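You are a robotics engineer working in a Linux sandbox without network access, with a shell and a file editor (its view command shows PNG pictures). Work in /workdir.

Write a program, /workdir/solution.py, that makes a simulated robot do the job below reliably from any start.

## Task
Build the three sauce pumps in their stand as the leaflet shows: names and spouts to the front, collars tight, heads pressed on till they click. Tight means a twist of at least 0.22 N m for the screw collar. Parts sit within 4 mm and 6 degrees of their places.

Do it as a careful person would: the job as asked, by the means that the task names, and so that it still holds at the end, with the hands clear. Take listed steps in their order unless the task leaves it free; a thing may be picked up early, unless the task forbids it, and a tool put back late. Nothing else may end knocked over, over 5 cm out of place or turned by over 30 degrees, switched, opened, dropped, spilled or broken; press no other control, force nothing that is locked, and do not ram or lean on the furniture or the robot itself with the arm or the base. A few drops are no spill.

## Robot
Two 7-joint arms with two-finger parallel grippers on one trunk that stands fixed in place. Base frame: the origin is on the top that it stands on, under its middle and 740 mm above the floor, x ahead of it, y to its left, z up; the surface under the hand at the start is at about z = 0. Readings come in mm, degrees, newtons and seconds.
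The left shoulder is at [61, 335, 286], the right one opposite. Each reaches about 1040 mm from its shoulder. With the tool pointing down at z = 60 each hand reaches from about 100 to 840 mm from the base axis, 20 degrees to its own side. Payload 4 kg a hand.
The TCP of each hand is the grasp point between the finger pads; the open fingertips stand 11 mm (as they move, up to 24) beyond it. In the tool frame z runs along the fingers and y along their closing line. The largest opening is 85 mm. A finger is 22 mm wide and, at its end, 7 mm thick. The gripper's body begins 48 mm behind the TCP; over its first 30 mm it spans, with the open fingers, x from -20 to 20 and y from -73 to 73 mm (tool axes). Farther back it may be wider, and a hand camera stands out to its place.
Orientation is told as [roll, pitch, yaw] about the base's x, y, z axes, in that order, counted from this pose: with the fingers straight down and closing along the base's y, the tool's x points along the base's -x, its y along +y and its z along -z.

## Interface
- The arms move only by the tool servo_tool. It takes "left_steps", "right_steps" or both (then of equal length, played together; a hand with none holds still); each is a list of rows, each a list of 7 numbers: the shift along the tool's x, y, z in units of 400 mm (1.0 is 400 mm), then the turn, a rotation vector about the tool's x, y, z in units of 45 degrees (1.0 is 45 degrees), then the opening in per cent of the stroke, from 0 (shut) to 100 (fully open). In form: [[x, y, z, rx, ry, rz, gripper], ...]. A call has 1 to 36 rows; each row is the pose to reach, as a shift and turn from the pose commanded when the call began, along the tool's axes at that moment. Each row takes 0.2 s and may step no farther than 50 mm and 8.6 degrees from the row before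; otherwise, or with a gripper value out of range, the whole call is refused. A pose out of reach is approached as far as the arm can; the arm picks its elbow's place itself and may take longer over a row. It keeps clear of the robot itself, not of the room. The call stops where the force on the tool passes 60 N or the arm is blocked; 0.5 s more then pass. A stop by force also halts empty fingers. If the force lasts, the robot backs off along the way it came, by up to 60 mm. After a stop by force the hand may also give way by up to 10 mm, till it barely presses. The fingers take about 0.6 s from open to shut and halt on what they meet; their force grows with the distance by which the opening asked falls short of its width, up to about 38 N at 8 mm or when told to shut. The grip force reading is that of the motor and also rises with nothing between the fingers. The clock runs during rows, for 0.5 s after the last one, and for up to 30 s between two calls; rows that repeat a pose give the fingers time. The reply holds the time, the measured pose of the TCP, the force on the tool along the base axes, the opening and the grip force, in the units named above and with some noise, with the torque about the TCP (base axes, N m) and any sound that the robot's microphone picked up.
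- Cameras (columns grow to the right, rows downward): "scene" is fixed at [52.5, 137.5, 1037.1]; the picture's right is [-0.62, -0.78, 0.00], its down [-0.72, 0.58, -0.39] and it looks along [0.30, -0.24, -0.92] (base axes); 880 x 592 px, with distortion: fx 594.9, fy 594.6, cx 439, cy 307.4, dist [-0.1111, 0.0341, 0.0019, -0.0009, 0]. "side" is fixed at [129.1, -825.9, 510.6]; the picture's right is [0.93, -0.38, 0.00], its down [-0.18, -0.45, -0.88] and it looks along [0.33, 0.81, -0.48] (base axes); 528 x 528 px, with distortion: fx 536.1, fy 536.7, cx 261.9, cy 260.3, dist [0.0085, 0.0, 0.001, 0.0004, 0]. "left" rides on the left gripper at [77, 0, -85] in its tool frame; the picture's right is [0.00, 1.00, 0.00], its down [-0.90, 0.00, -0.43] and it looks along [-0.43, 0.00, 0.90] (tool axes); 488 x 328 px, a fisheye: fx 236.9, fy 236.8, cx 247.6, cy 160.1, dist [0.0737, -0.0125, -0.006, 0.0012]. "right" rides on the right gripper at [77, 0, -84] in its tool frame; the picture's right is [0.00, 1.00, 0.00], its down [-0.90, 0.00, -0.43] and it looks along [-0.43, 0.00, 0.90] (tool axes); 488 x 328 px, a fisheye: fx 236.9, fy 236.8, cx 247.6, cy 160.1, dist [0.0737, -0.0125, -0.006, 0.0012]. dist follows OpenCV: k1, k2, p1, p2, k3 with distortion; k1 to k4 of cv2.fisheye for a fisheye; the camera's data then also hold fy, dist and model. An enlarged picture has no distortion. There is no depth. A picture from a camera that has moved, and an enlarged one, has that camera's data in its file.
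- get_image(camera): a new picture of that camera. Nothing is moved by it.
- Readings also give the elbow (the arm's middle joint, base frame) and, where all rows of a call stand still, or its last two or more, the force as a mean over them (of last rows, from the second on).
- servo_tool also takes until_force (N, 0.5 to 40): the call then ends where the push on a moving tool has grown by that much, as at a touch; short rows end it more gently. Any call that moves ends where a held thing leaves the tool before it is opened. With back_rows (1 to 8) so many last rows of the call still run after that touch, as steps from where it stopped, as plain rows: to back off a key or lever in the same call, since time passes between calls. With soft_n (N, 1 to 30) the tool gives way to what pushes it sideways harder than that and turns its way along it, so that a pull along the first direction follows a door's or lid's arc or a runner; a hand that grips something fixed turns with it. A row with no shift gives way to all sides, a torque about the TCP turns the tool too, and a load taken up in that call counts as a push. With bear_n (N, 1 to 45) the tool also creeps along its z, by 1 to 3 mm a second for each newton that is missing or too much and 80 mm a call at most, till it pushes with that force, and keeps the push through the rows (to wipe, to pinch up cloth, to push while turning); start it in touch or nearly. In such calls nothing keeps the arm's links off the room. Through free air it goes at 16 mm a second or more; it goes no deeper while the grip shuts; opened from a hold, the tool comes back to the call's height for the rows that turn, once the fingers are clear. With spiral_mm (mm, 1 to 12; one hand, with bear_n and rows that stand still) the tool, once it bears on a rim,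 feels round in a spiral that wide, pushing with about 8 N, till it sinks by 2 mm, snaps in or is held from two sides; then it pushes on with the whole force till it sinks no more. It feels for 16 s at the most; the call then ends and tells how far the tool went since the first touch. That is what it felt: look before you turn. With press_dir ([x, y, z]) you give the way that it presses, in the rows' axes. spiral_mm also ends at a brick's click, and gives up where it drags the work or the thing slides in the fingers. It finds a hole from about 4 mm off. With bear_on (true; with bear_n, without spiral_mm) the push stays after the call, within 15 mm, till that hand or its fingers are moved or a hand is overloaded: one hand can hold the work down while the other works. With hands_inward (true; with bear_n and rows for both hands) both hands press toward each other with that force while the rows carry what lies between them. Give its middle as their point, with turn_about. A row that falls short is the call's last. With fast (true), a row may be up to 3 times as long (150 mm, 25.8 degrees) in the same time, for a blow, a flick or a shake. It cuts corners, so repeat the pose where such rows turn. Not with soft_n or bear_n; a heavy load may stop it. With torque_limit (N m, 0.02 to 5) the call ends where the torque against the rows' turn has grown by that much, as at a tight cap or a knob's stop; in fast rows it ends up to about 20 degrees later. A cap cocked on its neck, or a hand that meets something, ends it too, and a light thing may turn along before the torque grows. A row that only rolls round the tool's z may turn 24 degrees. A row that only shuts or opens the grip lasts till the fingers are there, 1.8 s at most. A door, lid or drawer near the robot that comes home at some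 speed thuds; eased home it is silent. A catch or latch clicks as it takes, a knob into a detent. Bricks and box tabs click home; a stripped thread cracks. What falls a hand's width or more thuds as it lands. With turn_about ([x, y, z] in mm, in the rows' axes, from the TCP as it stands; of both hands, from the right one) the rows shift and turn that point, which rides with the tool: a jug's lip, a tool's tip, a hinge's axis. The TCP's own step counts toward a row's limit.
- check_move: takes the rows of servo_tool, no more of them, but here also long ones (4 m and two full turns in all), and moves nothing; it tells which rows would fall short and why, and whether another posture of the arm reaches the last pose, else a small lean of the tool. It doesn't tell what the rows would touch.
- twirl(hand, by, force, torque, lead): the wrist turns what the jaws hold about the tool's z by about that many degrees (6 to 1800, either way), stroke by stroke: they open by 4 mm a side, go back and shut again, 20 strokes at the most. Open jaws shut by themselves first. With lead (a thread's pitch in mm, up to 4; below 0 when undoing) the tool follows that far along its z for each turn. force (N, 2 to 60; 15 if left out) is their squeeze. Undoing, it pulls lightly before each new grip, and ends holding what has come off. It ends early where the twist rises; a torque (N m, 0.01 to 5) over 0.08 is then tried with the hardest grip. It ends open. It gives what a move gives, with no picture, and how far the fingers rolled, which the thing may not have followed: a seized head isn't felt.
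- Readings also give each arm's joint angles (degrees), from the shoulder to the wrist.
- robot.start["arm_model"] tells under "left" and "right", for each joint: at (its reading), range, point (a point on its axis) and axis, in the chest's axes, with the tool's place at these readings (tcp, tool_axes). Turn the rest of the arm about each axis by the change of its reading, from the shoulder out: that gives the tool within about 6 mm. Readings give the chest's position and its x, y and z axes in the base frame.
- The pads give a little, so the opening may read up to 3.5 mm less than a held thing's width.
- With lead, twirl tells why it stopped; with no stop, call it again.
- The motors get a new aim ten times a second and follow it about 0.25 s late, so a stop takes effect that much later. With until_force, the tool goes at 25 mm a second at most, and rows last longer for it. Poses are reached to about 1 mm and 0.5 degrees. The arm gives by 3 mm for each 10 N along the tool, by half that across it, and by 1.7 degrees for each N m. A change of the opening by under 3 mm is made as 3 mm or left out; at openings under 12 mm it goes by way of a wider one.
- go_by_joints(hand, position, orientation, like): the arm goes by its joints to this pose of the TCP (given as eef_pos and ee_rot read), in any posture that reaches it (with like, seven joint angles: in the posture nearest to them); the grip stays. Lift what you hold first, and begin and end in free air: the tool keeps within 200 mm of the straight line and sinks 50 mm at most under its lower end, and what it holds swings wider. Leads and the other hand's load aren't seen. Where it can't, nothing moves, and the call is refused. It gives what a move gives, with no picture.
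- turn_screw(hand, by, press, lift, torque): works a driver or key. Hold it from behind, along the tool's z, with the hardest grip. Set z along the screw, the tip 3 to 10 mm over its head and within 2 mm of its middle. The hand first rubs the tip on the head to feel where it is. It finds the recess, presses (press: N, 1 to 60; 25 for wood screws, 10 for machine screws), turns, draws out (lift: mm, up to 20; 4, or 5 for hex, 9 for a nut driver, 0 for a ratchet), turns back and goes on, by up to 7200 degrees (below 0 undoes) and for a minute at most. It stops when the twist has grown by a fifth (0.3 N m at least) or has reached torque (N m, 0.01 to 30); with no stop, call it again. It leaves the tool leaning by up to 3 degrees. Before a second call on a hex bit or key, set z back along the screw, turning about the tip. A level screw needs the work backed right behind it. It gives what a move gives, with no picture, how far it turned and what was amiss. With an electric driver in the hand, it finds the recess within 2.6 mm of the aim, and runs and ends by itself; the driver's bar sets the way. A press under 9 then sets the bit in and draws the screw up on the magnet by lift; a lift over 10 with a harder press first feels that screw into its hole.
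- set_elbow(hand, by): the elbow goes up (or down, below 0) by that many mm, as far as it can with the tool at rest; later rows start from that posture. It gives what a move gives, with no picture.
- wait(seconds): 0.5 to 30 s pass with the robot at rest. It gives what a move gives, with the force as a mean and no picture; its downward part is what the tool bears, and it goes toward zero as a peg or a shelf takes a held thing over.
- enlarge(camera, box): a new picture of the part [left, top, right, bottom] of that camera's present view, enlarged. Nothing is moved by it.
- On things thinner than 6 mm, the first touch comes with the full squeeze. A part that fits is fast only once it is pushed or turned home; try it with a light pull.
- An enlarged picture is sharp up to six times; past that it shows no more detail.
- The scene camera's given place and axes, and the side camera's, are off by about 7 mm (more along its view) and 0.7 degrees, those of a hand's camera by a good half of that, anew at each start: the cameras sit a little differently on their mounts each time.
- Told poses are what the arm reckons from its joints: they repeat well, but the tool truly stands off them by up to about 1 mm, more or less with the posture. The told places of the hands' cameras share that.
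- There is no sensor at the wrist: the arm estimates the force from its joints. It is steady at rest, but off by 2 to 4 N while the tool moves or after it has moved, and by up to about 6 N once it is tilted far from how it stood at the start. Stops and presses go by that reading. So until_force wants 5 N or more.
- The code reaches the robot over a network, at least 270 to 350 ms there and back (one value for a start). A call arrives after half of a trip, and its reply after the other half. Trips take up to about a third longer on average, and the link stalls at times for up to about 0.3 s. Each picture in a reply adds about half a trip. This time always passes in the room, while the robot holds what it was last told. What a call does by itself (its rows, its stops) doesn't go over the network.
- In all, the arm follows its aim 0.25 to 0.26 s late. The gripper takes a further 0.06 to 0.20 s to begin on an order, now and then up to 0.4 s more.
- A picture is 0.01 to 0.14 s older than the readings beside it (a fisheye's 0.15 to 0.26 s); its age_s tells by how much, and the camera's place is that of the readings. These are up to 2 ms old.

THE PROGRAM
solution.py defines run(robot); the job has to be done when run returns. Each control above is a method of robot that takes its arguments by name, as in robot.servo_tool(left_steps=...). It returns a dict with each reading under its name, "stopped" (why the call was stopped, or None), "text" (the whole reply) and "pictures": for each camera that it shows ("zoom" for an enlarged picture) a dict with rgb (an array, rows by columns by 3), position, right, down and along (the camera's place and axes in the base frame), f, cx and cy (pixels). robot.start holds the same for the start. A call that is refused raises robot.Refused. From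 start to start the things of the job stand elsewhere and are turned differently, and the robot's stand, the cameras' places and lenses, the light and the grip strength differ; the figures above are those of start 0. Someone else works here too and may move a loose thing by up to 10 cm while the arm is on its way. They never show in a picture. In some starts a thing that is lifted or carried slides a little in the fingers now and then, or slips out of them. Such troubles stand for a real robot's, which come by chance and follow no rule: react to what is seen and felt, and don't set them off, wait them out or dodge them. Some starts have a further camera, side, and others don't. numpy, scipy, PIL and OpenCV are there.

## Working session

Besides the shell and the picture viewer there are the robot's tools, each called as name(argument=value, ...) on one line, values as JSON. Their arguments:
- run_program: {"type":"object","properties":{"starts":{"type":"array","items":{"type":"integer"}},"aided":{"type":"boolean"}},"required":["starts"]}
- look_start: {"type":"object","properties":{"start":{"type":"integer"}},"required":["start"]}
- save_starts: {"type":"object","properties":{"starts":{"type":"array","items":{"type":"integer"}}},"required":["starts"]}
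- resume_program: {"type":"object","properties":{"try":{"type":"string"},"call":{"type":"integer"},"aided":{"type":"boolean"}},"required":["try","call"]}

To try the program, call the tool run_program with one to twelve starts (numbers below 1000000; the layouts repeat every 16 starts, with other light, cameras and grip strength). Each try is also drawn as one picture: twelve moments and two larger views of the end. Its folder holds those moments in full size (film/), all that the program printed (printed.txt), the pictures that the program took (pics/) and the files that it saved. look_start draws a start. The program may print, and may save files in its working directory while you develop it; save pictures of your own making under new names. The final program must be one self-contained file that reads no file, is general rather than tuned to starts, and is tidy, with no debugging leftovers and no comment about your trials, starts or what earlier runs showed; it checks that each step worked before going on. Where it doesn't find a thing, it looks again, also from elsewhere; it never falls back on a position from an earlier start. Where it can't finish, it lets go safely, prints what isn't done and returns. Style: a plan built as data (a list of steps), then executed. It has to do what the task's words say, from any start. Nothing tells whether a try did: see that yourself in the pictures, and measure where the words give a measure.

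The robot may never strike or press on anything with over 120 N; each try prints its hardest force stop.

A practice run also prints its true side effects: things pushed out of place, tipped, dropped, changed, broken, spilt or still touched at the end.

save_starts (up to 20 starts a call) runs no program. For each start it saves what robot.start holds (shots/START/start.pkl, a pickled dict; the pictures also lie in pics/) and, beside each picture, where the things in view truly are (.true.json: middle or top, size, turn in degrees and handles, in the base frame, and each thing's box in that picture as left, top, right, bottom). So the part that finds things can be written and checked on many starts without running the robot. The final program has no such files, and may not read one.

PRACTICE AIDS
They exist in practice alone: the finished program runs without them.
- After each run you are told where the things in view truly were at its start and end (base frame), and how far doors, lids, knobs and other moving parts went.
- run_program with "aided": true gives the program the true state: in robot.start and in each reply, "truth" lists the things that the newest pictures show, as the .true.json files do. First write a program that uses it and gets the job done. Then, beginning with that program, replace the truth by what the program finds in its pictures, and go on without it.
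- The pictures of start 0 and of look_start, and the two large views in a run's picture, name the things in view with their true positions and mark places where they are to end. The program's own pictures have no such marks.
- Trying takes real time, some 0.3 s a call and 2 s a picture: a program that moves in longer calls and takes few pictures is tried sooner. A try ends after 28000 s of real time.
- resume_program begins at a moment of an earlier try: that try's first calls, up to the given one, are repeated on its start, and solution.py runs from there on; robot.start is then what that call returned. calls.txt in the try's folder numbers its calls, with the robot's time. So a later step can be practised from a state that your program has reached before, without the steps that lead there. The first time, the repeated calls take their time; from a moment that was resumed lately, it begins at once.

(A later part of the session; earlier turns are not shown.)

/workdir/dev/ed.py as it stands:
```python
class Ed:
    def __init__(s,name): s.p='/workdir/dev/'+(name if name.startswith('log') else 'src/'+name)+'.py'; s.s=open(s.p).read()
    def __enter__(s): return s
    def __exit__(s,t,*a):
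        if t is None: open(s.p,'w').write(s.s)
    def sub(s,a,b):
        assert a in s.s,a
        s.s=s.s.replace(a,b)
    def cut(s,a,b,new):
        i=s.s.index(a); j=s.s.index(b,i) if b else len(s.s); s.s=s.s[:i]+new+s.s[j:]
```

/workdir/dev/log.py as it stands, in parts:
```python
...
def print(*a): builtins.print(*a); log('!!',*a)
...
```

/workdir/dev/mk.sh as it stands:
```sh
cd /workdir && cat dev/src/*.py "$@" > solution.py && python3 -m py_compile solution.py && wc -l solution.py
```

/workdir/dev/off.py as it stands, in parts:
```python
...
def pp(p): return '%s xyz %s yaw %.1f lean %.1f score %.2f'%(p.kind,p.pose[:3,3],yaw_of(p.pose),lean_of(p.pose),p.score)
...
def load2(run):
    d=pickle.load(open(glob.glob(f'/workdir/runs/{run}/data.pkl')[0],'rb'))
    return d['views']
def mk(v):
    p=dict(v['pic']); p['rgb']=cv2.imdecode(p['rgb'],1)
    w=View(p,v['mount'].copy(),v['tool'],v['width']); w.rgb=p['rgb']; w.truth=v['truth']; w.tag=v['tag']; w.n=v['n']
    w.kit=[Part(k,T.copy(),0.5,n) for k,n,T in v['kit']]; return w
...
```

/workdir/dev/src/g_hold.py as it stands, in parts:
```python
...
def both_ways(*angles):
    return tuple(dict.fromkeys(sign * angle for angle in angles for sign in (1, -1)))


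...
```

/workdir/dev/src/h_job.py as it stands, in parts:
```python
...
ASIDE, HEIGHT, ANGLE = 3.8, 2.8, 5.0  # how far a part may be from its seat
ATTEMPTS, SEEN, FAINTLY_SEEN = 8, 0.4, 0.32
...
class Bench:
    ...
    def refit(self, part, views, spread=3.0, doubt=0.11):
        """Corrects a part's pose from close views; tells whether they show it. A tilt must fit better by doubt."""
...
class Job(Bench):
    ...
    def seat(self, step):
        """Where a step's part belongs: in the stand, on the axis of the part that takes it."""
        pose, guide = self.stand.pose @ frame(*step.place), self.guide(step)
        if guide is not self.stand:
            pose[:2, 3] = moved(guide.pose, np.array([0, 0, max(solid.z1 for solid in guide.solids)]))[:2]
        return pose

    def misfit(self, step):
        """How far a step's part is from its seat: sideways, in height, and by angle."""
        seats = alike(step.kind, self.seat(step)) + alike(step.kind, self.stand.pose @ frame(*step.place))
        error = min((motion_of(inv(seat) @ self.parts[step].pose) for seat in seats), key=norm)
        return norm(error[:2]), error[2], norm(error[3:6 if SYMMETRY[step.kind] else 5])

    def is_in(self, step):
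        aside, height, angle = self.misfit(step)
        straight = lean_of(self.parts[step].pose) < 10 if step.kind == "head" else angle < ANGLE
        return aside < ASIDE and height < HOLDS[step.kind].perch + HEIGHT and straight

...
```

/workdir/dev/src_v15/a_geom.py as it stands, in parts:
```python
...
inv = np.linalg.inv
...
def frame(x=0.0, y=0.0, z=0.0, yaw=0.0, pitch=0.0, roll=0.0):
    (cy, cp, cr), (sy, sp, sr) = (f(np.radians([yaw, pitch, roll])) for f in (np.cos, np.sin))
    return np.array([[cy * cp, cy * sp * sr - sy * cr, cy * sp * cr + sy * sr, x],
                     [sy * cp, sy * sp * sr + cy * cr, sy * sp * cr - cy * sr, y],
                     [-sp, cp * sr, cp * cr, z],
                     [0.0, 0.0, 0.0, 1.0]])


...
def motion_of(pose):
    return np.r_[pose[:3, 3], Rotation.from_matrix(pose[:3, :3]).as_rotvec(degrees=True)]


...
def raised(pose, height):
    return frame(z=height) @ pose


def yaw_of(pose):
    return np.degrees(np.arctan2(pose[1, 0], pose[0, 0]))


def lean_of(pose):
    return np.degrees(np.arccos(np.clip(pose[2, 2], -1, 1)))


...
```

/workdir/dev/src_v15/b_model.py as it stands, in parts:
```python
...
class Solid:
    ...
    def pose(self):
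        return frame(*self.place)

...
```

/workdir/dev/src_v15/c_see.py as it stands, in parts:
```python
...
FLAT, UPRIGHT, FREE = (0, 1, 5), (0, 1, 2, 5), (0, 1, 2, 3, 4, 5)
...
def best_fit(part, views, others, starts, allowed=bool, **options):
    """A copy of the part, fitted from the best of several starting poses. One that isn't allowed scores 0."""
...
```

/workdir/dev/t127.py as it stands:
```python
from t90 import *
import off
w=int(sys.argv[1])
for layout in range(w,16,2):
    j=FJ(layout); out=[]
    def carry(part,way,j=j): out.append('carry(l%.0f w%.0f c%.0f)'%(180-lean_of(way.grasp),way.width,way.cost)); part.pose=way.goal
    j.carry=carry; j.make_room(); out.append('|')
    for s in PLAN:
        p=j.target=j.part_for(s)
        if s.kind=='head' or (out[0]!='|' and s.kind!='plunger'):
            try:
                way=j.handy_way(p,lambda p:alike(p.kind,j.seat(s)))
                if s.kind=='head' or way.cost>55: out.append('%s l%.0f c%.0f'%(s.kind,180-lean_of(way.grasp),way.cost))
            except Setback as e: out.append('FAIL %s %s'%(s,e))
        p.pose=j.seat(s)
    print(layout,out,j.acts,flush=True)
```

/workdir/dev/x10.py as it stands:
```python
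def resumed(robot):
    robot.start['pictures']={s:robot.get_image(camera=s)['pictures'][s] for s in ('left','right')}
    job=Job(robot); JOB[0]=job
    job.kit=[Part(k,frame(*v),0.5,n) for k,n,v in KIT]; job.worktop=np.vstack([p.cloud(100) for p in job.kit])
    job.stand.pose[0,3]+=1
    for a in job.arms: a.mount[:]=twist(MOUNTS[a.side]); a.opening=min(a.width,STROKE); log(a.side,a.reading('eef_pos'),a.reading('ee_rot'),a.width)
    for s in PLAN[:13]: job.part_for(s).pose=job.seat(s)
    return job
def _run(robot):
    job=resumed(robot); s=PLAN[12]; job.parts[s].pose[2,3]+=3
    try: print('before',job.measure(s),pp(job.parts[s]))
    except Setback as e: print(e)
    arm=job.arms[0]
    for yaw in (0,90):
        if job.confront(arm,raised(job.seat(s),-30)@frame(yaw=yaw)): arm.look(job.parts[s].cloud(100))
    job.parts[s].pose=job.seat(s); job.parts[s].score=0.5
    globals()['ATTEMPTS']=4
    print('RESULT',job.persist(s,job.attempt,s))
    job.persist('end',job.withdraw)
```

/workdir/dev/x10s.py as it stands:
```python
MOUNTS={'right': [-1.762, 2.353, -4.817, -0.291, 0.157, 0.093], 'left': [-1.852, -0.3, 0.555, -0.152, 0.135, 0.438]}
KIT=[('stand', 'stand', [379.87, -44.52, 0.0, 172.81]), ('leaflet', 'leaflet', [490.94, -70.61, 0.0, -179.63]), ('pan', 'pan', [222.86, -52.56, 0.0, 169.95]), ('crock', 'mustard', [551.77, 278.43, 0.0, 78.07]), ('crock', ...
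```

```bash
cd /workdir && cat dev/src/g_hold.py && grep -n "def best_fit" -A32 dev/src/c_see*.py | cut -d- -f3- | head -70; grep -n "def tilted" -A6 dev/src/*.py; diff -r dev/src dev/src_v15
```

```text
# -------------------------------------------------------------------------------- grasps

def both_ways(*angles):
    return tuple(dict.fromkeys(sign * angle for angle in angles for sign in (1, -1)))


ALL_ROUND = tuple(range(0, 360, 15))
LEANS = both_ways(0, 12, 24, 36, 45, 57, 78, 90, 123, 135)
SLANT = 60.0  # how far the hand may lean from straight down
THROAT = 52.0  # how far behind the fingertips a wide part may reach without meeting the fingers' links


@dataclass(frozen=True)
class Hold:
    """How a kind of part is gripped and set in.

    It is gripped at one of its points, at one of its turns, leans and rolls, with the fingertips
    at most one of its bites past that point. Within span of their middle, they stay at least lowest
    over its foot. Its foot ends at the height seat in the stand. Counted from there, it meets its
    hole's rim at entry, may halt at perch till it is made fast, is felt into its hole if it stops
    above snag, and may be let go below loose. It comes down run_up in front of its place. It may
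    sink in the fingers by sag, and a shift in them counts as seen if it exceeds blur. At its seat
    the hand leans by less than slant, or a push could swing the part between the pads.
    """
    height: float
    width: float
    points: tuple
    lowest: float
    turns: tuple
    seat: float
    entry: float
    perch: float = 0.0
    snag: float = 3.5
    loose: float = 3.5
    run_up: float = 0.0
    sag: float = 18.0
    blur: float = 2.5
    span: float = 11.0
    slant: float = SLANT
    leans: tuple = LEANS
    rolls: tuple = (0,)
    bites: tuple = (16,)

    @property
    def clear(self):
        """The height over its seat at which the part passes over its hole's rim, even if it has sunk."""
        return self.entry + self.sag + 2


HOLDS = {
    "crock": Hold(78, 56, ((0, 0, 50),), 34, (0, 90, 180, 270), seat=POCKET_FLOOR, entry=18, sag=32),
    "barrel": Hold(90, 19.4, ((0, 0, 84),), 72.5, ALL_ROUND, seat=18, entry=68),
    "collar": Hold(17, 47, ((0, 0, 9),), 2.5, ALL_ROUND, seat=75.5, entry=19, perch=4.4, snag=8, loose=8),
    "plunger": Hold(50, 12, ((0, 0, 27),), 24.5, ALL_ROUND, seat=88, entry=20, perch=17.5, snag=19, loose=19, span=5),
    "head": Hold(21, 26, ((0, 0, 10), (5, 0, 10), (-5, 0, 10)), 3, (0, 180, -15, 15, 165, 195, -30, 30, 150, 210),
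                 seat=130, entry=8, perch=7.3, snag=10.8, loose=10.8, slant=30),
    "pan": Hold(18, 3, tuple(itertools.product((18.4, -18.4), (44, -44, 38, -38, 50, -50), (13,))), 8.7, (90, 270),
                seat=RECESS_FLOOR, entry=10, snag=1.5, loose=9, run_up=25, blur=12),
}


def makeshift(kind, width, points, leans, **others):
    """A hold that only serves to lay a fallen part down more handily."""
    return kind, replace(HOLDS[kind], width=width, points=points, lowest=-99, leans=both_ways(*leans),
                         bites=(16, 8, 5.5, 3.5), **others)


MAKESHIFTS = (makeshift("barrel", 22, ((0, 0, 47),), (78, 90, 112, 135)),
              makeshift("barrel", 8, ((0, 0, 12),), (45, 57, 68, 78, 90, 112)),
              makeshift("collar", 47, ((0, 0, 9),), (0, 24, 90, 156, 180)),
              makeshift("plunger", 12, ((0, 0, 10), (0, 0, 22)), (57, 78, 90, 102, 123)),
              makeshift("plunger", 50, tuple(itertools.product(both_ways(0, 7), both_ways(0, 7), (25,))), (0,),
                        rolls=(90, -90)),
              makeshift("head", 26, ((0, 0, 10),), (0, 24, 156, 180)),
              makeshift("head", 21, ((0, 0, 10.5),), (0, 15), rolls=(90, -90)),
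              makeshift("head", 7.5, ((26, 0, 13.8), (40, 0, 13.6)), (0, 20), turns=(0, 180), rolls=ALL_ROUND),
              ("pan", replace(HOLDS["pan"], leans=(0,), rolls=both_ways(0, 11), points=tuple(
                  itertools.product((18.4, -18.4), both_ways(20, 30, 44, 58, 68, 105), (13,))))))


def grasps_of(part, hold):
    """Tool poses in the part's frame, each as deep as the part, the hand and the table allow, with a cost."""
    for point, turn, lean, roll in itertools.product(hold.points, hold.turns, hold.leans, hold.rolls):
        centred = frame(*point, turn, lean, roll) @ DOWN
        tool = part.pose @ centred
        floors = [(tool, 2.2, 11), (centred, hold.lowest, hold.span)][:1 + (abs(lean) <= 90)]
        depth = min((pose[2, 3] - floor - span * abs(pose[2, 0])) / max(-pose[2, 2], 0.1)
                    for pose, floor, span in floors)
        x, y, z = moved(inv(centred), cloud_of(part.solids, 6)).T
        depth = min(depth, THROAT + z[(np.abs(x) < 20) & (np.abs(y) > 20)].min(initial=0))
        if depth > -6 and 180 - lean_of(tool) < SLANT and abs(tool[2, 1]) < 0.5:
            cost = (180 - lean_of(tool)) / 2 + 60 * abs(tool[2, 1]) + 2 * min(norm(point[:2]), 5)
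            for bite in sorted({min(depth, bite) for bite in hold.bites}):
                yield centred @ frame(z=bite - fingertip(hold.width)), cost + min(depth, 16) - bite


def strain(side, tool, body, room, rise=0.0):
    """How awkward a tool pose is, for the arm and among the things; infinite if it can't be taken."""
    spare = ease(side, [tool, raised(tool, rise)]).min()
    if spare < 2:
        return np.inf
    points = moved(tool, body)
    gap, roll = room.gap(points), abs(posture(side, tool)[0, 6])
    return 60 / spare + 40 / gap + room.risk(points) / 4 + max(roll - 125, 0) / 3 if gap else np.inf


def transfers(side, part, hold, goals, room):
    """The ways to carry a part to one of some goals, as (cost, opening, grasp, goal)."""
    known = {}
    wide, narrow = ((hold.width + extra, np.vstack([cloud_of(gripper(round(hold.width + e)), 10) for e in (0, extra)]))
                    for extra in (18, 9))
    for grasp, cost in grasps_of(part, hold):
        taking, opening = min((strain(side, part.pose @ grasp, hand, room, 70) + 3 * rank, opening)
                              for rank, (opening, hand) in enumerate((wide, narrow)))
        for goal in goals if taking < np.inf else ():
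            tool, slant = goal @ grasp, hold.slant if goal[2, 3] > hold.seat / 2 else SLANT
            key = (np.round(tool, 1) + 0).tobytes()
            if key not in known and 180 - lean_of(tool) < slant:
                known[key] = (strain(side, tool, narrow[1], room, hold.entry + 40)
                              + abs(posture(side, tool)[0, 6]) / 60)
            if known.get(key, np.inf) < np.inf:
                yield cost + taking + known[key], opening, grasp, goal


def pushes(side, part, before, after, length=60):
    """The ways to slide a part with the shut fingertips, as (cost, start, end), in the room with and without it."""
    points, hand = part.cloud(5), cloud_of(gripper(0), 10)
    base = points[points[:, 2] < points[:, 2].min() + 15]
    for heading in ALL_ROUND:
        track = frame(*base.mean(0)[:2], yaw=heading)
        behind = moved(inv(track), base)[:, 0].min() - 15
        space = [min(np.percentile(after.space(points + way * track[:3, 0]), 8), 40) for way in (length / 2, length)]
        for offset, turn, lean in itertools.product(both_ways(0, 7), (0, 90, 180, 270), both_ways(0, 12, 25)):
            tools = [track @ frame(behind + way, offset, 3 + abs(lean) / 5, turn, lean) @ DOWN @ frame(z=-fingertip(0))
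                     for way in np.linspace(0, length + 8, 4)]
            if all(space) and strain(side, tools[0], hand, before, 70) < np.inf:
                cost = max(strain(side, tool, hand, after, 70) for tool in tools)
                yield cost + 2 * abs(offset) - sum(space), tools[0], tools[-1]


def alike(kind, pose):
    """The poses in which a part looks the same as in this one."""
    period = 360 if kind == "crock" else SYMMETRY[kind] or 15
    return [pose @ frame(yaw=yaw) for yaw in range(0, 360, period)]
dev/src/c_see.py:154:def best_fit(part, views, others, starts, allowed=bool, **options):
    """A copy of the part, fitted from the best of several starting poses. One that isn't allowed scores 0."""
    copies = [replace(part, pose=start) for start in starts]
    for copy in copies:
        fit([copy], views, [other for other in others if other is not part], **options)
        copy.score *= allowed(copy)
    return max(copies, key=lambda copy: copy.score)


def near(pose, spread):
    return [frame(x, y) @ pose for x, y in spread * np.array([[0, 0], [1, 0], [-1, 0], [0, 1], [0, -1]])]


def tilted(pose):
    return [pose @ frame(z=40) @ twist([0, 0, 0, *turn[:2, 3], 0]) @ frame(z=-40) for turn in near(frame(), 7)]


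def all_near(pose, spread, step=1.2):
    return [frame(x, y) @ pose for x, y in itertools.product(np.arange(-spread, spread + 0.1, step), repeat=2)]


def calibrate(mount, parts, views):
    """Finds how a camera truly sits on its hand, from views of the same parts all round."""
    results = []
    for shift in np.vstack([np.zeros(3), np.diag([5, 5, 8]), np.diag([-5, -5, -8])]):
        mount[:], copies = frame(*shift), [replace(part) for part in parts]
        fit(copies, views, reaches=(16, 12, 12, 8, 8, 6, 4, 3, 2, 1.5, 1, 1), mount=mount)
        results.append((sum(copy.score for copy in copies), mount.copy(), copies))
    _, mount[:], copies = max(results, key=lambda result: result[0])
    for part, copy in zip(parts, copies):
        part.pose = copy.pose if copy.score > 0.4 else part.pose
dev/src/c_see.py:167:def tilted(pose):
dev/src/c_see.py-168-    return [pose @ frame(z=40) @ twist([0, 0, 0, *turn[:2, 3], 0]) @ frame(z=-40) for turn in near(frame(), 7)]
dev/src/c_see.py-169-
dev/src/c_see.py-170-
dev/src/c_see.py-171-def all_near(pose, spread, step=1.2):
dev/src/c_see.py-172-    return [frame(x, y) @ pose for x, y in itertools.product(np.arange(-spread, spread + 0.1, step), repeat=2)]
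dev/src/c_see.py-173-
diff -r dev/src/g_hold.py dev/src_v15/g_hold.py
11d10
< SLANT = 60.0  # how far the hand may lean from straight down
24,25c23
<     sink in the fingers by sag, and a shift in them counts as seen if it exceeds blur. At its seat
<     the hand leans by less than slant, or a push could swing the part between the pads.
---
>     sink in the fingers by sag, and a shift in them counts as seen if it exceeds blur.
41d38
<     slant: float = SLANT
58c55
<                  seat=130, entry=8, perch=7.3, snag=10.8, loose=10.8, slant=30),
---
>                  seat=130, entry=8, perch=7.3, snag=10.8, loose=10.8),
93c90
<         if depth > -6 and 180 - lean_of(tool) < SLANT and abs(tool[2, 1]) < 0.5:
---
>         if depth > -6 and tool[2, 2] < -0.5 and abs(tool[2, 1]) < 0.5:
118c115
<             tool, slant = goal @ grasp, hold.slant if goal[2, 3] > hold.seat / 2 else SLANT
---
>             tool = goal @ grasp
120c117
<             if key not in known and 180 - lean_of(tool) < slant:
---
>             if key not in known and tool[2, 2] < -0.5:
diff -r dev/src/h_job.py dev/src_v15/h_job.py
670d669
<             self.settle(step)
703,705c702,703
<     def settle(self, step):
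<         """Measures a part, and trues up a head that sits askew on its pump; returns the misfit that is left."""
<         misfit = self.measure(step)
---
>     def check(self, step):
>         aside, height, angle = self.measure(step)
707c705
<             if step.kind == "head" and self.is_in(step) and misfit[2] > 3:
---
>             if step.kind == "head" and self.is_in(step) and height < HEIGHT and angle > 3:
709,713c707
<                 misfit = self.measure(step)
<         return misfit
< 
<     def check(self, step):
<         aside, height, angle = self.settle(step)
---
>                 aside, height, angle = self.measure(step)
```

```bash
cd /workdir && cp dev/solution_v15.py solution.py && ls runs | tail -3 && cat runs/047_start164/printed.txt | cut -c1-250 | head -20; grep -v "^   #" runs/047_start164/log.txt | cut -c1-200 | head -50; grep -n "def frame" -A8 dev/src/a_geom.py
```

```text
046_start171
046_start172
047_start164
it is not seen in its place
steak head: it is not seen in its place
steak head: it is nowhere to be seen
steak head: it is nowhere to be seen
steak head: it is nowhere to be seen
RESULT False
left [392.3  30.6 155.1] [  0.4 -45.   17.2] 34.6
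right [ 355.8 -625.2  322. ] [-0.1  0.2 45.1] 42.3
  refit  2 False head [418.   39.5 133. ] yaw 172.8 lean 0.0 sc 0.50 | true-est [ -99.2 -300.5 -132.5] dyaw 3 tilt 0 z [0.0, 21.0]
  setback it is not seen in its place
!! it is not seen in its place
==== STEP steak head real 1288
  -> 2.4636479149832553
  -> (np.float64(-0.33635208501672764), False)
  refit check 2 False head [418.   39.5 130. ] yaw 172.8 lean 0.0 sc 0.50 | true-est [ -99.2 -300.5 -129.5] dyaw 3 tilt 0 z [0.0, 21.0]
  setback it is not seen in its place
!! steak head: it is not seen in its place
  setback it is nowhere to be seen
!! steak head: it is nowhere to be seen
  setback it is nowhere to be seen
!! steak head: it is nowhere to be seen
  setback it is nowhere to be seen
!! steak head: it is nowhere to be seen
!! RESULT False
==== STEP end real 2142
end real 2162 cpu 404 mem 304
24:def frame(x=0.0, y=0.0, z=0.0, yaw=0.0, pitch=0.0, roll=0.0):
25-    (cy, cp, cr), (sy, sp, sr) = (f(np.radians([yaw, pitch, roll])) for f in (np.cos, np.sin))
26-    return np.array([[cy * cp, cy * sp * sr - sy * cr, cy * sp * cr + sy * sr, x],
27-                     [sy * cp, sy * sp * sr + cy * cr, sy * sp * cr - cy * sr, y],
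28-                     [-sp, cp * sr, cp * cr, z],
29-                     [0.0, 0.0, 0.0, 1.0]])
30-
31-
32-def twist(motion):
```

```bash
cd /workdir/dev && cat > /tmp/e1.py <<'EOF'
from ed import Ed
with Ed('h_job') as e:
    e.sub('''        seen = self.refit(part, views, doubt=0) if step.kind == "head" else self.refit(part, views)
''','''        seen = self.refit_head(step, views) if step.kind == "head" else self.refit(part, views)
''')
    e.sub('''    def settle(self, step):
''','''    def refit_head(self, step, views):
        """Corrects the pose of a head on its pump, where it may hang cocked; tells whether the views show it."""
        head = self.parts[step]
        if self.refit(head, views, doubt=0):
            return True
        found = best_fit(head, views, self.kit, [self.seat(step) @ pose for pose in COCKED],
                         freedom=FREE, reaches=(6, 4, 2.5, 1.5, 1, 1))
        if found.score > SEEN:
            head.pose, head.score = found.pose, found.score
        return found.score > SEEN

    def settle(self, step):
''')
    e.sub('''        if height > HEIGHT:
            self.fast.discard(step)
''','''        if height > HEIGHT or (step.kind == "head" and not self.is_in(step)):
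            self.fast.discard(step)
''')
    e.sub('''
# How a part can shift between the pads''','''COCKED = tuple(frame(z=7, pitch=pitch, roll=roll) for pitch in (15, 30, 45, 55) for roll in both_ways(0, 12))

# How a part can shift between the pads''')
    e.sub('if later[part] > 15 + self.outlook','if later[part] > 10 + self.outlook')
EOF
python3 /tmp/e1.py 2>&1 || (cp /tmp/e1.py ./e1_tmp.py && python3 e1_tmp.py); grep -n "COCKED" -B4 -A2 src/h_job.py | head -40
cat > t128.py <<'EOF'
from off import *
vs=load2('047_start164')
for pair in ((0,1),(4,5)):
    views=[mk(vs[i]) for i in pair]; kit=views[0].kit
    part=max((p for p in kit if p.kind=='head'),key=lambda p:p.pose[2,3]); part.pose[2,3]=130
    import time; t=time.time()
    f=best_fit(part,views,kit,[part.pose@p for p in COCKED],freedom=FREE,reaches=(6,4,2.5,1.5,1,1))
    print(pair,pp(f),motion_of(inv(part.pose)@f.pose),time.time()-t)
EOF
head -12 off.py | cut -c1-200
```

```text
Traceback (most recent call last):
  File "/tmp/e1.py", line 1, in <module>
    from ed import Ed
ModuleNotFoundError: No module named 'ed'
33-           "crock": (frame(z=LEDGES[-1]), *(frame(z=3, pitch=pitch) @ frame(-28, 0, -62 * (pitch > 90))
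34-                                            for pitch in (15, 30, 45, 60, 75, 105, 120)))}
35-TIPPED = {"head": (*(frame(z=19.5, roll=roll) @ frame(z=-13.8) for roll in both_ways(35, 125)),
36-                   *(frame(z=13, roll=90 * sign) @ frame(yaw=60 * sign) for sign in (1, -1)))}
37:COCKED = tuple(frame(z=7, pitch=pitch, roll=roll) for pitch in (15, 30, 45, 55) for roll in both_ways(0, 12))
38-
39-# How a part can shift between the pads: degrees of freedom, slides, swings, and by how much its fit must be better.
--
705-        """Corrects the pose of a head on its pump, where it may hang cocked; tells whether the views show it."""
706-        head = self.parts[step]
707-        if self.refit(head, views, doubt=0):
708-            return True
709:        found = best_fit(head, views, self.kit, [self.seat(step) @ pose for pose in COCKED],
710-                         freedom=FREE, reaches=(6, 4, 2.5, 1.5, 1, 1))
711-        if found.score > SEEN:
import sys,pickle,time,glob,os
sys.path.insert(0,'/workdir/dev')
from mont import mont
for _f in sorted(glob.glob('/workdir/dev/src/*.py')):
    exec(compile(open(_f).read(),_f,'exec'))
np.set_printoptions(precision=2,suppress=True,linewidth=170)
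def draw(view,parts,others=(),up=2,match=None):
    im=cv2.resize(view.rgb[:,:,::-1],None,fx=up,fy=up,interpolation=cv2.INTER_CUBIC)
    m=cv2.resize(view.clear(),None,fx=up,fy=up,interpolation=cv2.INTER_NEAREST)
    im[cv2.Canny(m*255,50,100)>0]=(255,0,0)
    for p in parts:
        pts,px,n,g=view.edges(p,[*parts,*others],step_for(p))
```

```bash
cd /workdir/dev && rm -f e1_tmp.py && python3 - <<'EOF'
from ed import Ed
with Ed('h_job') as e:
    e.sub('if height > HEIGHT or (step.kind == "head" and not self.is_in(step)):','if height > HEIGHT or lean_of(self.parts[step].pose) > 10:')
    e.sub('COCKED = tuple(','\n# How a head can hang on the top of its stem.\nCOCKED = tuple(')
EOF
python3 t128.py; (python3 t127.py 0 > /tmp/t127_0.txt 2>&1 &) ; (python3 t127.py 1 > /tmp/t127_1.txt 2>&1 &) ; cd .. && sh dev/mk.sh dev/log.py dev/x10s.py dev/x10.py; nproc
```

```text
(0, 1) head xyz [417.23  38.61 136.57] yaw 163.1 lean 47.9 score 0.65 [  0.63   0.97   6.57 -14.32  45.74  -1.64] 1.2586944103240967
(4, 5) head xyz [414.12  38.41 136.05] yaw 161.8 lean 45.5 score 0.51 [ 3.69  1.56  6.05 -9.02 44.63 -5.09] 1.2311921119689941
2105 solution.py
2
```

resume_program(try="046_start164", call=508, aided=true)

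```text
start 164: the program ran to its end; ended at 1414 s after 107 calls; force stops 0; side effects: none; picture: runs/048_start164/film.png
truly, at the start (base frame, mm): pump stand middle [380.0, -45.0, 13.0], turned -97.0 degrees; steak crock middle [437.0, 248.0, 39.0], turned 113.0 degrees; pump barrel middle [148.0, -401.0, 45.0], turned 137.0 degrees; pump plunger middle [285.0, -328.0, 30.0], turned -86.0 degrees; chili crock middle [122.0, -71.0, 39.0], turned -173.0 degrees; pump barrel middle [438.0, -429.0, 47.0], turned 10.0 degrees; pump plunger middle [350.0, -323.0, 30.0], turned -86.0 degrees; mustard crock middle [552.0, 278.0, 39.0], turned 170.0 degrees; pump barrel middle [233.0, -387.0, 45.0], turned 71.0 degrees; pump plunger middle [416.0, -318.0, 30.0], turned -86.0 degrees; drip pan middle [222.0, -53.0, 9.0], turned -100.0 degrees; screw collar middle [411.0, 163.0, 9.0], turned -107.0 degrees; pump head middle [186.0, -220.0, 11.0], turned -81.0 degrees; screw collar middle [115.0, 47.0, 9.0], turned -165.0 degrees; pump head middle [295.0, -258.0, 11.0], turned -94.0 degrees; screw collar middle [297.0, 202.0, 9.0], turned -122.0 degrees
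truly, at the end (base frame, mm): pump stand middle [380.0, -45.0, 13.0], turned -97.0 degrees; steak crock middle [425.0, 38.0, 48.0], turned -97.0 degrees; pump barrel middle [396.0, -137.0, 63.0], turned 70.0 degrees; pump plunger middle [396.0, -137.0, 114.0], turned -52.0 degrees; chili crock middle [406.0, -49.0, 47.0], turned -96.0 degrees; pump barrel middle [406.0, -49.0, 63.0], turned -40.0 degrees; pump plunger middle [406.0, -49.0, 113.0], turned 38.0 degrees; mustard crock middle [395.0, -136.0, 47.0], turned -96.0 degrees; pump barrel middle [440.0, 36.0, 54.0], turned 75.0 degrees; pump plunger middle [486.0, 30.0, 75.0], turned 69.0 degrees; drip pan middle [222.0, -53.0, 9.0], turned -100.0 degrees; screw collar middle [459.0, 34.0, 62.0], turned -128.0 degrees; pump head middle [186.0, -220.0, 11.0], turned -81.0 degrees; screw collar middle [395.0, -136.0, 84.0], turned 74.0 degrees; pump head middle [295.0, -258.0, 11.0], turned -94.0 degrees; screw collar middle [406.0, -49.0, 84.0], turned 146.0 degrees
before (np.float64(1.3963643830444326), np.float64(7.360968707088006), np.float64(48.02265302915569)) head [417.   38.5 137.4] yaw 163.1 lean 48.0 sc 0.64 | true-est [ -98.1 -300.2 -116.4] dyaw 13 tilt 0 z [0.0, 21.0]
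steak head: it sits 4 mm aside, 7 mm high and 46 degrees off
steak head: the plunger is not where it was
steak head: the plunger is not where it was
steak head: the plunger is not where it was
RESULT False
```

```bash
cd /workdir && cp dev/solution_v15.py solution.py; cat /tmp/t127_0.txt /tmp/t127_1.txt | cut -c1-220; sed -n 1,400p runs/048_start164/log.txt | cut -c1-210 | sed -n 20,110p
```

```text
0 ['|', 'head l0 c18', 'head l0 c23', 'head l0 c23'] []
2 ['carry(l0 w26 c44)', '|', 'head l0 c18', 'head l0 c28', 'head l0 c19'] []
4 ['carry(l45 w26 c56)', '|', 'head l0 c20', 'head l0 c20', 'head l0 c32'] []
6 ['|', 'head l0 c19', 'head l0 c22', 'head l0 c17'] []
8 ['|', 'head l0 c25', 'head l12 c33', 'head l0 c15'] []
10 ['|', 'head l0 c17', 'head l12 c26', 'head l12 c30'] []
12 ['|', 'head l12 c49', 'head l24 c38', 'head l0 c21'] []
14 ['|', 'head l12 c31', 'head l12 c18', 'head l12 c33'] []
1 ['carry(l0 w26 c14)', '|', 'head l0 c27', 'head l0 c20', 'head l0 c31', 'carry(l36 w3 c47)'] []
3 ['carry(l0 w26 c60)', '|', 'head l0 c16', 'carry(l0 w8 c28)', 'head l0 c17', 'head l0 c21'] []
5 ['|', 'head l0 c18', 'head l0 c18', 'head l0 c23'] []
7 ['|', 'head l12 c30', 'head l0 c19', 'head l12 c19'] []
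9 ['carry(l24 w26 c33)', '|', 'head l12 c28', 'head l12 c29', 'head l0 c16', 'carry(l12 w3 c36)'] []
11 ['|', 'head l0 c20', 'head l0 c23', 'head l0 c18'] []
13 ['|', 'head l0 c21', 'head l12 c56', 'head l24 c32'] []
   #14 l push/press servo 1  t 1232 [417.7  39.2 177.3] [-0.1  0.2 82.7] F [1.5 0.  3.3] w 0.0 q [ 32  28 -10  95   5  57  54] 
   #15 l push/press servo 1  t 1233 [418.1  39.1 176.8] [-0.2  0.3 82.7] F [1.3 0.1 6.1] w 0.0 q [ 32  28 -10  95   5  57  54] 
   #16 l push/press servo 1  t 1234 [418.7  39.1 176.2] [-0.4  0.3 82.7] F [ 1.2  0.7 10.3] w 0.0 q [ 32  28 -10  95   5  56  54] 
   #17 l push/press servo 1  t 1235 [419.2  38.9 175.7] [-0.5  0.4 82.7] F [ 1.8 -0.6 11.6] w 0.0 q [ 32  28 -10  95   5  56  54] 
   #18 l push/press servo 1  t 1236 [419.6  38.8 175. ] [-0.7  0.5 82.7] F [ 2.6 -0.3 14.5] w 0.0 q [ 32  28 -10  96   5  56  54] 
   #19 l push/press servo 2  t 1237 [418.8  39.  175.7] [ 0.   0.1 82.7] F [ 1.3 -0.2 -1.3] w 0.0 q [ 32  29 -10  95   5  57  54] 
  -> (np.float64(-0.23635208501673333), False)
   #20 l push servo 1  t 1238 [419.1  39.2 200.7] [-0.1  0.1 82.7] F [ 0.1  0.7 -1.3] w 0.0 q [ 32  27 -10  92   5  61  54] 
   #21 l check servo 2  t 1240 [417.6  39.5 190.6] [ 0.   0.1 82.7] F [-0.3  1.9  3.1] w 43.0 q [ 32  28 -10  94   5  59  54] 
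   #22 picture 4 f 836
   #23 l check/peek servo 3  t 1242 [425.6  99.  211.5] [ 0.  -0.4 83.1] F [0.9 2.5 0.7] w 43.0 q [ 25  23 -10  97   5  61  60] 
   #24 picture 5 f 741
  refit check 2 False head [418.   39.5 130. ] yaw 172.8 lean 0.0 sc 0.50 | true-est [ -99.2 -300.5 -129.5] dyaw 3 tilt 0 z [0.0, 21.0]
  setback it sits 4 mm aside, 7 mm high and 46 degrees off
!! steak head: it sits 4 mm aside, 7 mm high and 46 degrees off
  way left cost 32 lean 24 turn 15
   #25 l pick/peek servo 14  t 1251 [343.1  34.2 200.7] [  -1.    22.2 -176.8] F [1.6 2.9 0.6] w 43.0 q [ 82  16  26 116  20  41 -75] 
   #26 picture 6 f 1106
  refit pick 1 True head [413.5  38.6 136.6] yaw 160.1 lean 46.2 sc 0.58 | true-est [ -94.6 -302.  -116.3] dyaw 16 tilt 0 z [0.0, 21.0]
   #27 l pick servo 3  t 1253 [398.5  37.2 208.2] [  -1.7   22.2 -178.5] F [ 0.7  1.8 -1.5] w 43.0 q [ 73  18  25 110  16  41 -63] 
   #28 picture 7 f 1375
  refit pick 2 True head [413.2  38.7 136.6] yaw 160.1 lean 46.2 sc 0.54 | true-est [ -94.3 -302.2 -116.3] dyaw 16 tilt 0 z [0.0, 21.0]
   #29 l pick/align servo 5 {'until_force': 8} t 1257 [397.8  37.8 188. ] [  -1.3   22.1 -178.3] F [-0.1  2.1  0.7] w 43.0 q [ 72  20  24 113  16  37 -64] 
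   #30 l pick/align servo 1 {'until_force': 8} t 1258 [397.9  37.9 185.1] [  -1.3   22.1 -177.8] F [0.3 2.1 1.8] w 43.0 q [ 73  20  25 113  16  37 -65] 
   #31 l pick/lower servo 8 {'until_force': 7} t 1261 [398.1  37.2 163.3] [  -1.3   22.2 -178.3] F [1.  1.6 1.3] w 43.0 q [ 72  23  24 115  17  33 -66] 
  -> 0.09889044566679672
   #32 l pick servo 1  t 1263 [398.   37.5 163.1] [  -1.3   22.1 -178.3] F [1.2 2.  1.3] w 26.2 q [ 72  23  24 115  17  33 -66] 
   #33 l set_in/peek servo 8  t 1266 [382.7  34.7 207.8] [   0.1  -23.8 -172.2] F [1.  0.4 0. ] w 26.2 q [ 37  35   9  81 -19  84 -31] 
   #34 picture 8 f 1232
  refit set_in 1 False plunger [418.   39.5  88. ] yaw 172.8 lean 0.0 sc 0.50 | true-est [ 68.   -9.5 -38. ] dyaw 166 tilt 63 z [56.0, 93.0]
  setback the plunger is not where it was
!! steak head: the plunger is not where it was
   #35 l put_down servo 11  t 1271 [313.9 142.3  58.3] [  0.2 -24.1 165.1] F [1.8 1.4 0.3] w 26.2 q [ 33  40   4 108 -11  56  -6] 
   #36 picture 9 f 934
  inhand False head [305.5 144.4  29. ] yaw 150.2 lean 0.2 sc 0.54 | true-est [ -98.7 -376.4  -28.5] dyaw 39 tilt 0 z [0.0, 21.0]
   #37 l put_down/align servo 3 {'until_force': 8} t 1274 [313.8 143.9  44.2] [  0.  -23.8 164.7] F [3.  2.4 0.7] w 26.2 q [ 33  41   4 109 -11  53  -6] 
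   #38 l put_down/align servo 1 {'until_force': 8} t 1275 [314.4 142.3  42.4] [  0.2 -24.2 165.1] F [2.  2.3 0.1] w 26.2 q [ 33  42   4 109 -11  54  -6] 
   #39 l put_down/align servo 1 {'until_force': 8} t 1276 [313.2 143.4  38.7] [ -0.5 -23.8 165.4] F [2.1 1.2 1.2] w 26.2 q [ 34  42   4 109 -11  52  -6] 
   #40 l put_down/align servo 1 {'until_force': 8} t 1277 [314.4 142.2  37.7] [  0.2 -24.2 164.6] F [2.  1.3 1.2] w 26.2 q [ 33  43   4 109 -11  53  -6] 
   #41 l put_down/align servo 1 {'until_force': 8} t 1278 [313.4 143.4  35.1] [  0.1 -23.7 165.1] F [1.8 0.9 1.5] w 26.2 q [ 33  42   4 109 -11  52  -6] 
   #42 l put_down/lower servo 3 {'until_force': 7} t 1280 [313.9 143.4  31.3] [  0.  -23.9 165. ] F [1.2 1.  2.1] w 26.2 q [ 33  43   4 109 -11  52  -6] stopped in row 3 (left hand): the force on the tool chang
  -> 1.9688195328073093
   #43 l put_down servo 1  t 1281 [313.8 143.3  31.2] [  0.1 -23.9 165. ] F [1.  0.9 1.8] w 34.6 q [ 33  43   4 109 -11  52  -6] 
   #44 l put_down servo 2  t 1282 [313.7 143.2  76.8] [  0.1 -23.8 165. ] F [ 1.   1.4 -0.7] w 34.6 q [ 33  38   4 108 -10  58  -7] 
   #45 l overview/park servo 21  t 1288 [374.  609.7 321.3] [ -0.1  -0.4 131.9] F [-0.3  1.1 -0.5] w 34.6 q [-27  16  20  86  -5  79  95] 
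   #46 r overview servo 18  t 1293 [380.6 -46.4 229.4] [ 0.   0.  91.7] F [-1.9 -0.1 -2.6] w 84.7 q [  43   20    2   96   -1   63 -129] 
   #47 picture 10 f 321
   #48 picture 11 f 331
   #49 r overview servo 11  t 1299 [380.5 -43.4 230.7] [  0.1   0.  171.7] F [-1.8  0.4 -2.5] w 84.7 q [ 31  22 -14  95   6  64 -56] 
   #50 picture 12 f 321
   #51 picture 13 f 331
   #52 r overview servo 19  t 1305 [381.5 -45.4 229.9] [  0.2   0.  -48.3] F [-1.6  0.2 -1.7] w 84.7 q [  9  28 -48  95  23  67  69] 
   #53 r overview set_e  {'by': 300} t 1307 [381.2 -44.9 229.7] [  0.2  -0.1 -48.5] F [-0.4  1.2 -1.2] w 84.7 q [ 22  23 -28  95  12  64  79] 
   #54 picture 14 f 321
   #55 picture 15 f 331
  way right cost 12 lean 0 turn -30
   #56 r pick/peek servo 22  t 1316 [299.3 146.4 130.5] [  0.   -0.2 152.7] F [-1.8 -0.7 -1.2] w 44.1 q [ 73  40  17  84 -13  58 -80] 
   #57 r pick/peek servo 5  t 1318 [282.7 184.2  87.8] [  0.2   0.  120. ] F [-2.4  0.4 -0.4] w 44.1 q [  79   47   24   80  -21   58 -111] 
   #58 picture 16 f 991
  refit pick 1 True head [305.9 146.    0. ] yaw 150.5 lean 0.0 sc 0.76 | true-est [ -99.  -377.8    0.5] dyaw 38 tilt 0 z [0.0, 21.0]
   #59 r pick servo 3  t 1320 [305.1 146.2  71.9] [  0.1  -0.4 120.5] F [-2.2  2.1 -1.3] w 44.1 q [  76   46   23   86  -21   52 -106] 
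   #60 picture 17 f 1093
  refit pick 2 True head [305.8 146.3   0. ] yaw 150.7 lean 0.0 sc 0.69 | true-est [ -98.8 -378.1    0.5] dyaw 38 tilt 0 z [0.0, 21.0]
   #61 r pick/align servo 4 {'until_force': 8} t 1324 [306.8 146.5  51. ] [ -0.1   0.1 120.9] F [-1.   1.4 -0.6] w 44.1 q [  76   48   22   87  -21   50 -105] 
   #62 r pick/align servo 1 {'until_force': 8} t 1325 [305.3 146.1  49.5] [ -0.1   0.1 121. ] F [-0.7  1.  -1.9] w 44.1 q [  76   48   22   87  -22   49 -105] 
   #63 r pick/align servo 1 {'until_force': 8} t 1326 [305.5 146.4  47. ] [ -0.1   0.2 120.5] F [-1.3 -0.4 -0.3] w 44.1 q [  76   48   22   87  -22   49 -105] 
   #64 r pick/lower servo 7 {'until_force': 7} t 1328 [305.9 146.1  26.6] [  0.3  -0.1 120.5] F [-1.   0.2 -0.4] w 44.1 q [  75   50   21   87  -23   47 -104] 
  -> -0.40877125495689626
   #65 r pick servo 1  t 1330 [305.9 146.2  27. ] [  0.3  -0.1 120.5] F [-0.9  0.3 -0.2] w 25.9 q [  75   50   21   87  -23   47 -104] 
   #66 r set_in/peek servo 10  t 1334 [370.2  74.7 185.4] [ -0.2   0.  142.8] F [-1.7 -0.4 -2. ] w 25.9 q [ 64  34  19  85 -12  64 -80] 
   #67 picture 18 f 1286
  refit set_in 1 False plunger [417.3  39.2  88. ] yaw 172.9 lean 0.0 sc 0.50 | true-est [ 68.7  -9.2 -38. ] dyaw 166 tilt 63 z [56.0, 93.0]
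  setback the plunger is not where it was
!! steak head: the plunger is not where it was
   #68 r put_down servo 10  t 1338 [384.6 185.8  55.7] [  0.    0.  120.4] F [-1.7 -0.7 -1.5] w 25.9 q [  68   56   23   68  -22   60 -104] 
   #69 picture 19 f 825
  inhand False head [384.5 186.   28.7] yaw 150.4 lean 0.0 sc 0.69 | true-est [-177.6 -417.8  -28.2] dyaw 39 tilt 0 z [0.0, 21.0]
   #70 r put_down/align servo 3 {'until_force': 8} t 1342 [386.2 184.5  43. ] [  0.   -0.1 119.9] F [-1.7  0.8 -0.7] w 25.9 q [  68   56   22   69  -22   59 -104] 
   #71 r put_down/align servo 1 {'until_force': 8} t 1343 [385.9 185.3  38.4] [  0.   -0.1 119.9] F [-1.8  1.1 -0.7] w 25.9 q [  68   57   22   69  -22   59 -104] 
   #72 r put_down/lower servo 5 {'until_force': 7} t 1345 [385.9 185.2  26.9] [  0.1   0.2 119.9] F [-2.7 -0.8  1.9] w 25.9 q [  68   58   22   68  -22   58 -104] 
  -> -0.10000000000000142
   #73 r put_down servo 1  t 1346 [385.8 184.9  25.3] [  0.1   0.2 119.9] F [-1.7  1.1 -1.6] w 34.6 q [  68   58   22   69  -22   58 -104] 
   #74 r put_down servo 2  t 1347 [385.5 184.8  70.1] [  0.1   0.3 119.9] F [-0.9  0.1 -2.8] w 34.6 q [  68   54   23   67  -21   62 -105] 
   #75 r overview servo 11  t 1351 [380.4 -45.4 230.1] [ 0.  -0.1 91.9] F [-2.2  0.3 -1.1] w 85.0 q [  68   23   37   97  -15   65 -115] 
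   #76 r overview set_e  {'by': 300} t 1352 [380.4 -45.3 230.3] [ 0.  -0.1 91.9] F [-0.6 -0.3 -0.9] w 85.0 q [  58   21   23   97   -9   64 -121] 
   #77 picture 20 f 321
   #78 picture 21 f 331
   #79 r overview servo 10  t 1357 [380.7 -45.2 229.7] [  0.2   0.1 171.5] F [-2.3  0.4 -1.8] w 85.0 q [ 45  20   5  96  -2  64 -48] 
   #80 picture 22 f 321
   #81 picture 23 f 331
   #82 r overview servo 18  t 1363 [379.6 -43.8 229.7] [  0.1   0.  -48.2] F [-1.5  0.8 -0.5] w 85.0 q [ 23  23 -26  95  11  64  80] 
```

View /workdir/runs/048_start164/film.png

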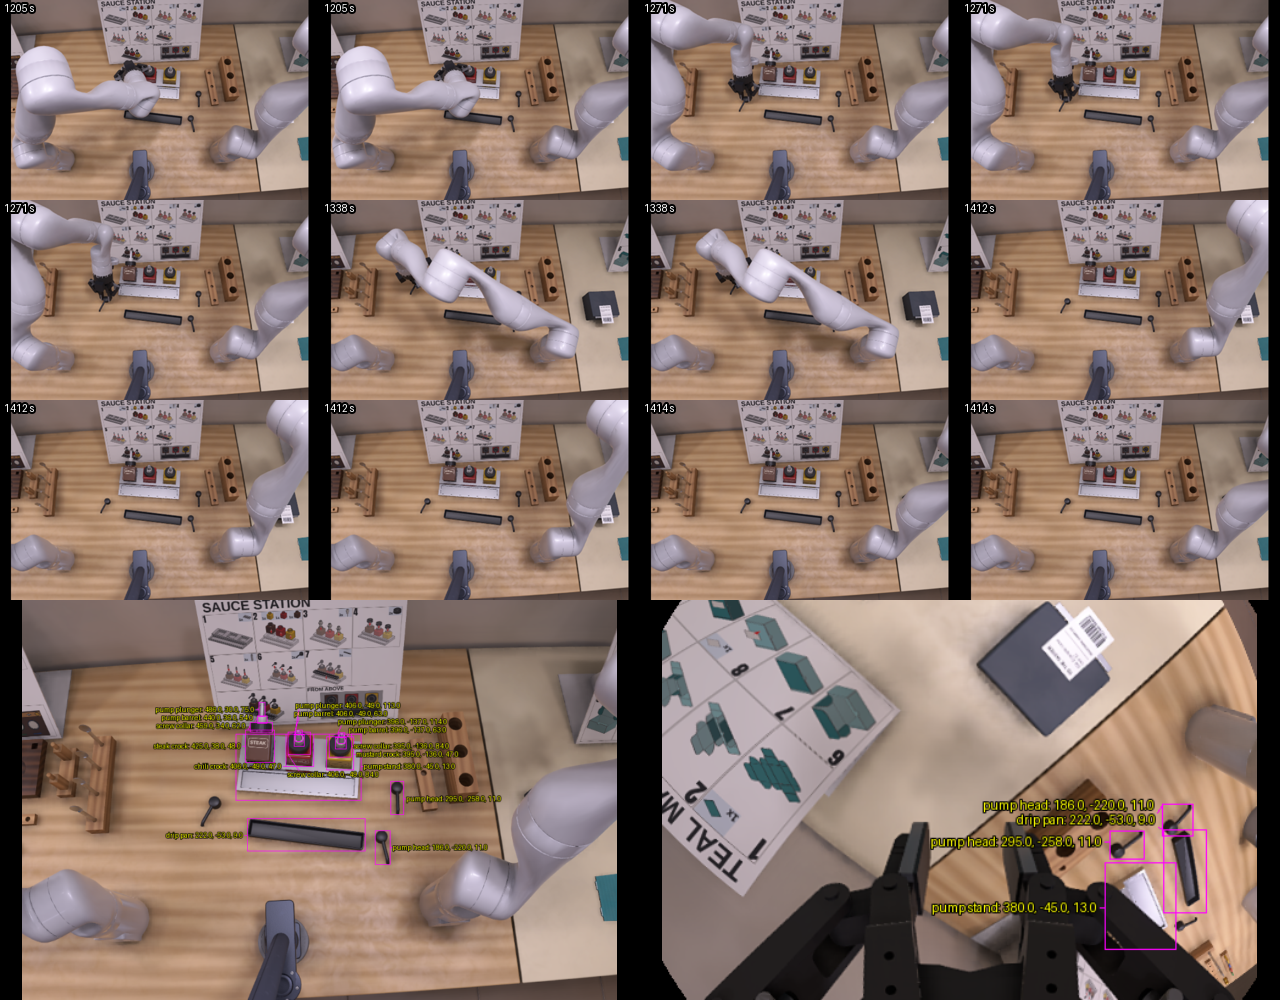

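```bash
cd /workdir/dev && python3 - <<'EOF'
from ed import Ed
with Ed('h_job') as e:
    e.sub('if step.kind == "head" and self.is_in(step) and misfit[2] > 3:','if step.kind == "head" and misfit[2] > 3:')
    e.sub('head.pose = frame(*head.pose[:3, 3], yaw_of(seat))','head.pose = raised(seat, (head.pose - seat)[2, 3])')
EOF
cat src/f_arm.py | sed -n 60,174p
```

```text
        except self.robot.Refused as refusal:
            raise Setback(f"{control} was refused: {refusal}") from None
        if self.load is not None:
            self.load.pose = self.pose @ inv(self.grasp)
            if self.width < 1.2 or "left the tool" in (self.readings["stopped"] or ""):
                self.load.score, self.load = 0, None
                raise Setback("it slipped from the fingers")
        return self.readings["stopped"]

    def follow(self, poses, **options):
        base, stopped = self.pose, None
        while poses and not stopped:
            motions = list(itertools.takewhile(lambda motion: norm(motion[3:]) < 160,
                                               (motion_of(inv(base) @ pose) for pose in poses[:36])))
            rows = [[*(motion[:3] / 400).tolist(), *(motion[3:] / 45).tolist(),
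                     float(100 * self.opening / STROKE)] for motion in motions]
            stopped = self.call("servo_tool", **{f"{self.side}_steps": rows}, **options)
            base, poses = poses[len(rows) - 1], poses[len(rows):]
            if poses and self.distance(base) > 25:
                return stopped or "out of reach"
        return stopped

    def line(self, goal, step=30.0, **options):
        return self.follow(between(self.pose, goal, step), **options)

    def shift(self, offset):
        return self.line(frame(*offset) @ self.pose)

    def open(self, opening):
        self.opening = float(np.clip(opening, 0, STROKE))
        return self.follow([self.pose])

    def travel(self, goal, room):
        far, laden = norm((goal - self.pose)[:2, 3]) > 100, self.load is not None
        poses = route(self.side, self.pose, goal, room, self.body, SLIDE * (far and laden),
                      CRUISE * (far and not laden), CARRYING_STEP if laden else TRAVEL_STEP)
        stopped = "there is no clear way" if poses is None else self.follow(poses)
        if not stopped and 3 < self.distance(goal) < 25:
            stopped = self.line(goal)
        if stopped or self.distance(goal) > 8:
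            self.straighten()
            raise Blocked(f"the {self.side} arm did not get there: {stopped or 'out of reach'}")
        if abs(self.reading("joint angles")[2]) > 35 and abs(posture(self.side, goal)[0, 6]) < 140:
            self.call("set_elbow", hand=self.side, by=300)

    def straighten(self):
        """Rises clear of the table, drawing in where it can't, and takes the usual posture if the arm is twisted."""
        for _ in range(4):
            self.shift([0, 0, max(340 - self.pose[2, 3], 0)])
            if self.pose[2, 3] > 300:
                break
            inward = unit((around(self.side, 0, 340, 0) - self.pose)[:2, 3])
            self.line(frame(*70 * inward) @ self.pose, 8, until_force=10)
        usual = JOINT_SIGNS[self.side] * posture(self.side, self.pose)[0]
        if np.abs(self.reading("joint angles") - usual)[:4].max() > 55:
            bearing, radius = polar(self.side, self.pose)[:2]
            self.shift(frame(yaw=bearing)[:3, 0] * (370 - radius))
            goal = around(self.side, bearing, 370, 340)
            self.call("go_by_joints", hand=self.side, position=goal[:3, 3].tolist(),
                      orientation=[0.0, 0.0, float(yaw_of(goal @ DOWN))],
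                      like=(JOINT_SIGNS[self.side] * posture(self.side, goal)[0]).tolist())

    def align(self, goal, height):
        """Comes down toward this height over a goal in short moves, each mending the last one's error."""
        for extra in (9, 6, 4, 2, 0):
            if self.line(raised(goal, height + extra), 5, until_force=8):
                return
            if extra < 9 and norm((self.pose - goal)[:2, 3]) < 0.45:
                return

    def lower(self, goal, beyond=0.0):
        """Comes down on a goal till it touches something; returns the height that is left."""
        self.line(raised(goal, -beyond), 3, until_force=7)
        return (self.pose - goal)[2, 3]

    def feel_round(self):
        """Bears down lightly and feels round for the hole under the load."""
        self.follow([self.pose] * 2, bear_n=10, spiral_mm=4, press_dir=(-self.pose[2, :3]).tolist())

    def press(self, goal, force):
        """Pushes straight down to a goal and a little more, with at most this force, then eases off.

        Returns the height that is left, and whether a click was heard.
        """
        start, rest = self.pose, self.reading("contact_force")
        ordered, clicked, firm = np.zeros(3), False, 0
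        while firm < 3 and -ordered[2] < 60:
            push, error = self.reading("contact_force") - rest, (goal - self.pose)[:3, 3]
            if push[2] > force or error[2] > 3:
                break
            offset = np.r_[np.clip(0.6 * error[:2] + 0.25 * push[:2], -2, 2), -2.5]
            ordered += offset
            stopped = self.shift(offset)
            clicked |= self.heard_click
            firm += (self.pose - goal)[2, 3] < 1.5
            if stopped:
                return (self.pose - goal)[2, 3], clicked
        left = (self.pose - goal)[2, 3]
        self.line(frame(*((self.pose - start)[:3, 3] - ordered)) @ self.pose, 8)
        return left, clicked or self.heard_click

    def picture(self, box):
        picture = self.robot.enlarge(camera=self.side, box=[int(v) for v in box])["pictures"]["zoom"]
        return View(picture, self.mount, self.pose, self.width)

    def look(self, points, margin=12):
        """An enlarged picture round some points of the room."""
        local = moved(inv(self.pose @ self.camera @ self.mount), points)
        angle = np.arctan2(norm(local[:, :2], axis=1), local[:, 2])[:, None]
        bent = angle * np.polyval([*self.lens["dist"][::-1], 1], np.minimum(angle, 1.3) ** 2)
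        size = np.array(self.lens["rgb"].shape[1::-1])
        pixels = np.clip(unit(local[:, :2]) * bent * self.lens["f"] + [self.lens["cx"], self.lens["cy"]], 0, size)
        side = np.clip(np.ptp(pixels, axis=0).max() + 2 * margin, 80, size.min())
        corner = np.clip((pixels.min(0) + pixels.max(0) - side) / 2, 0, size - side)
        return self.picture([*corner, *(corner + side)])
```

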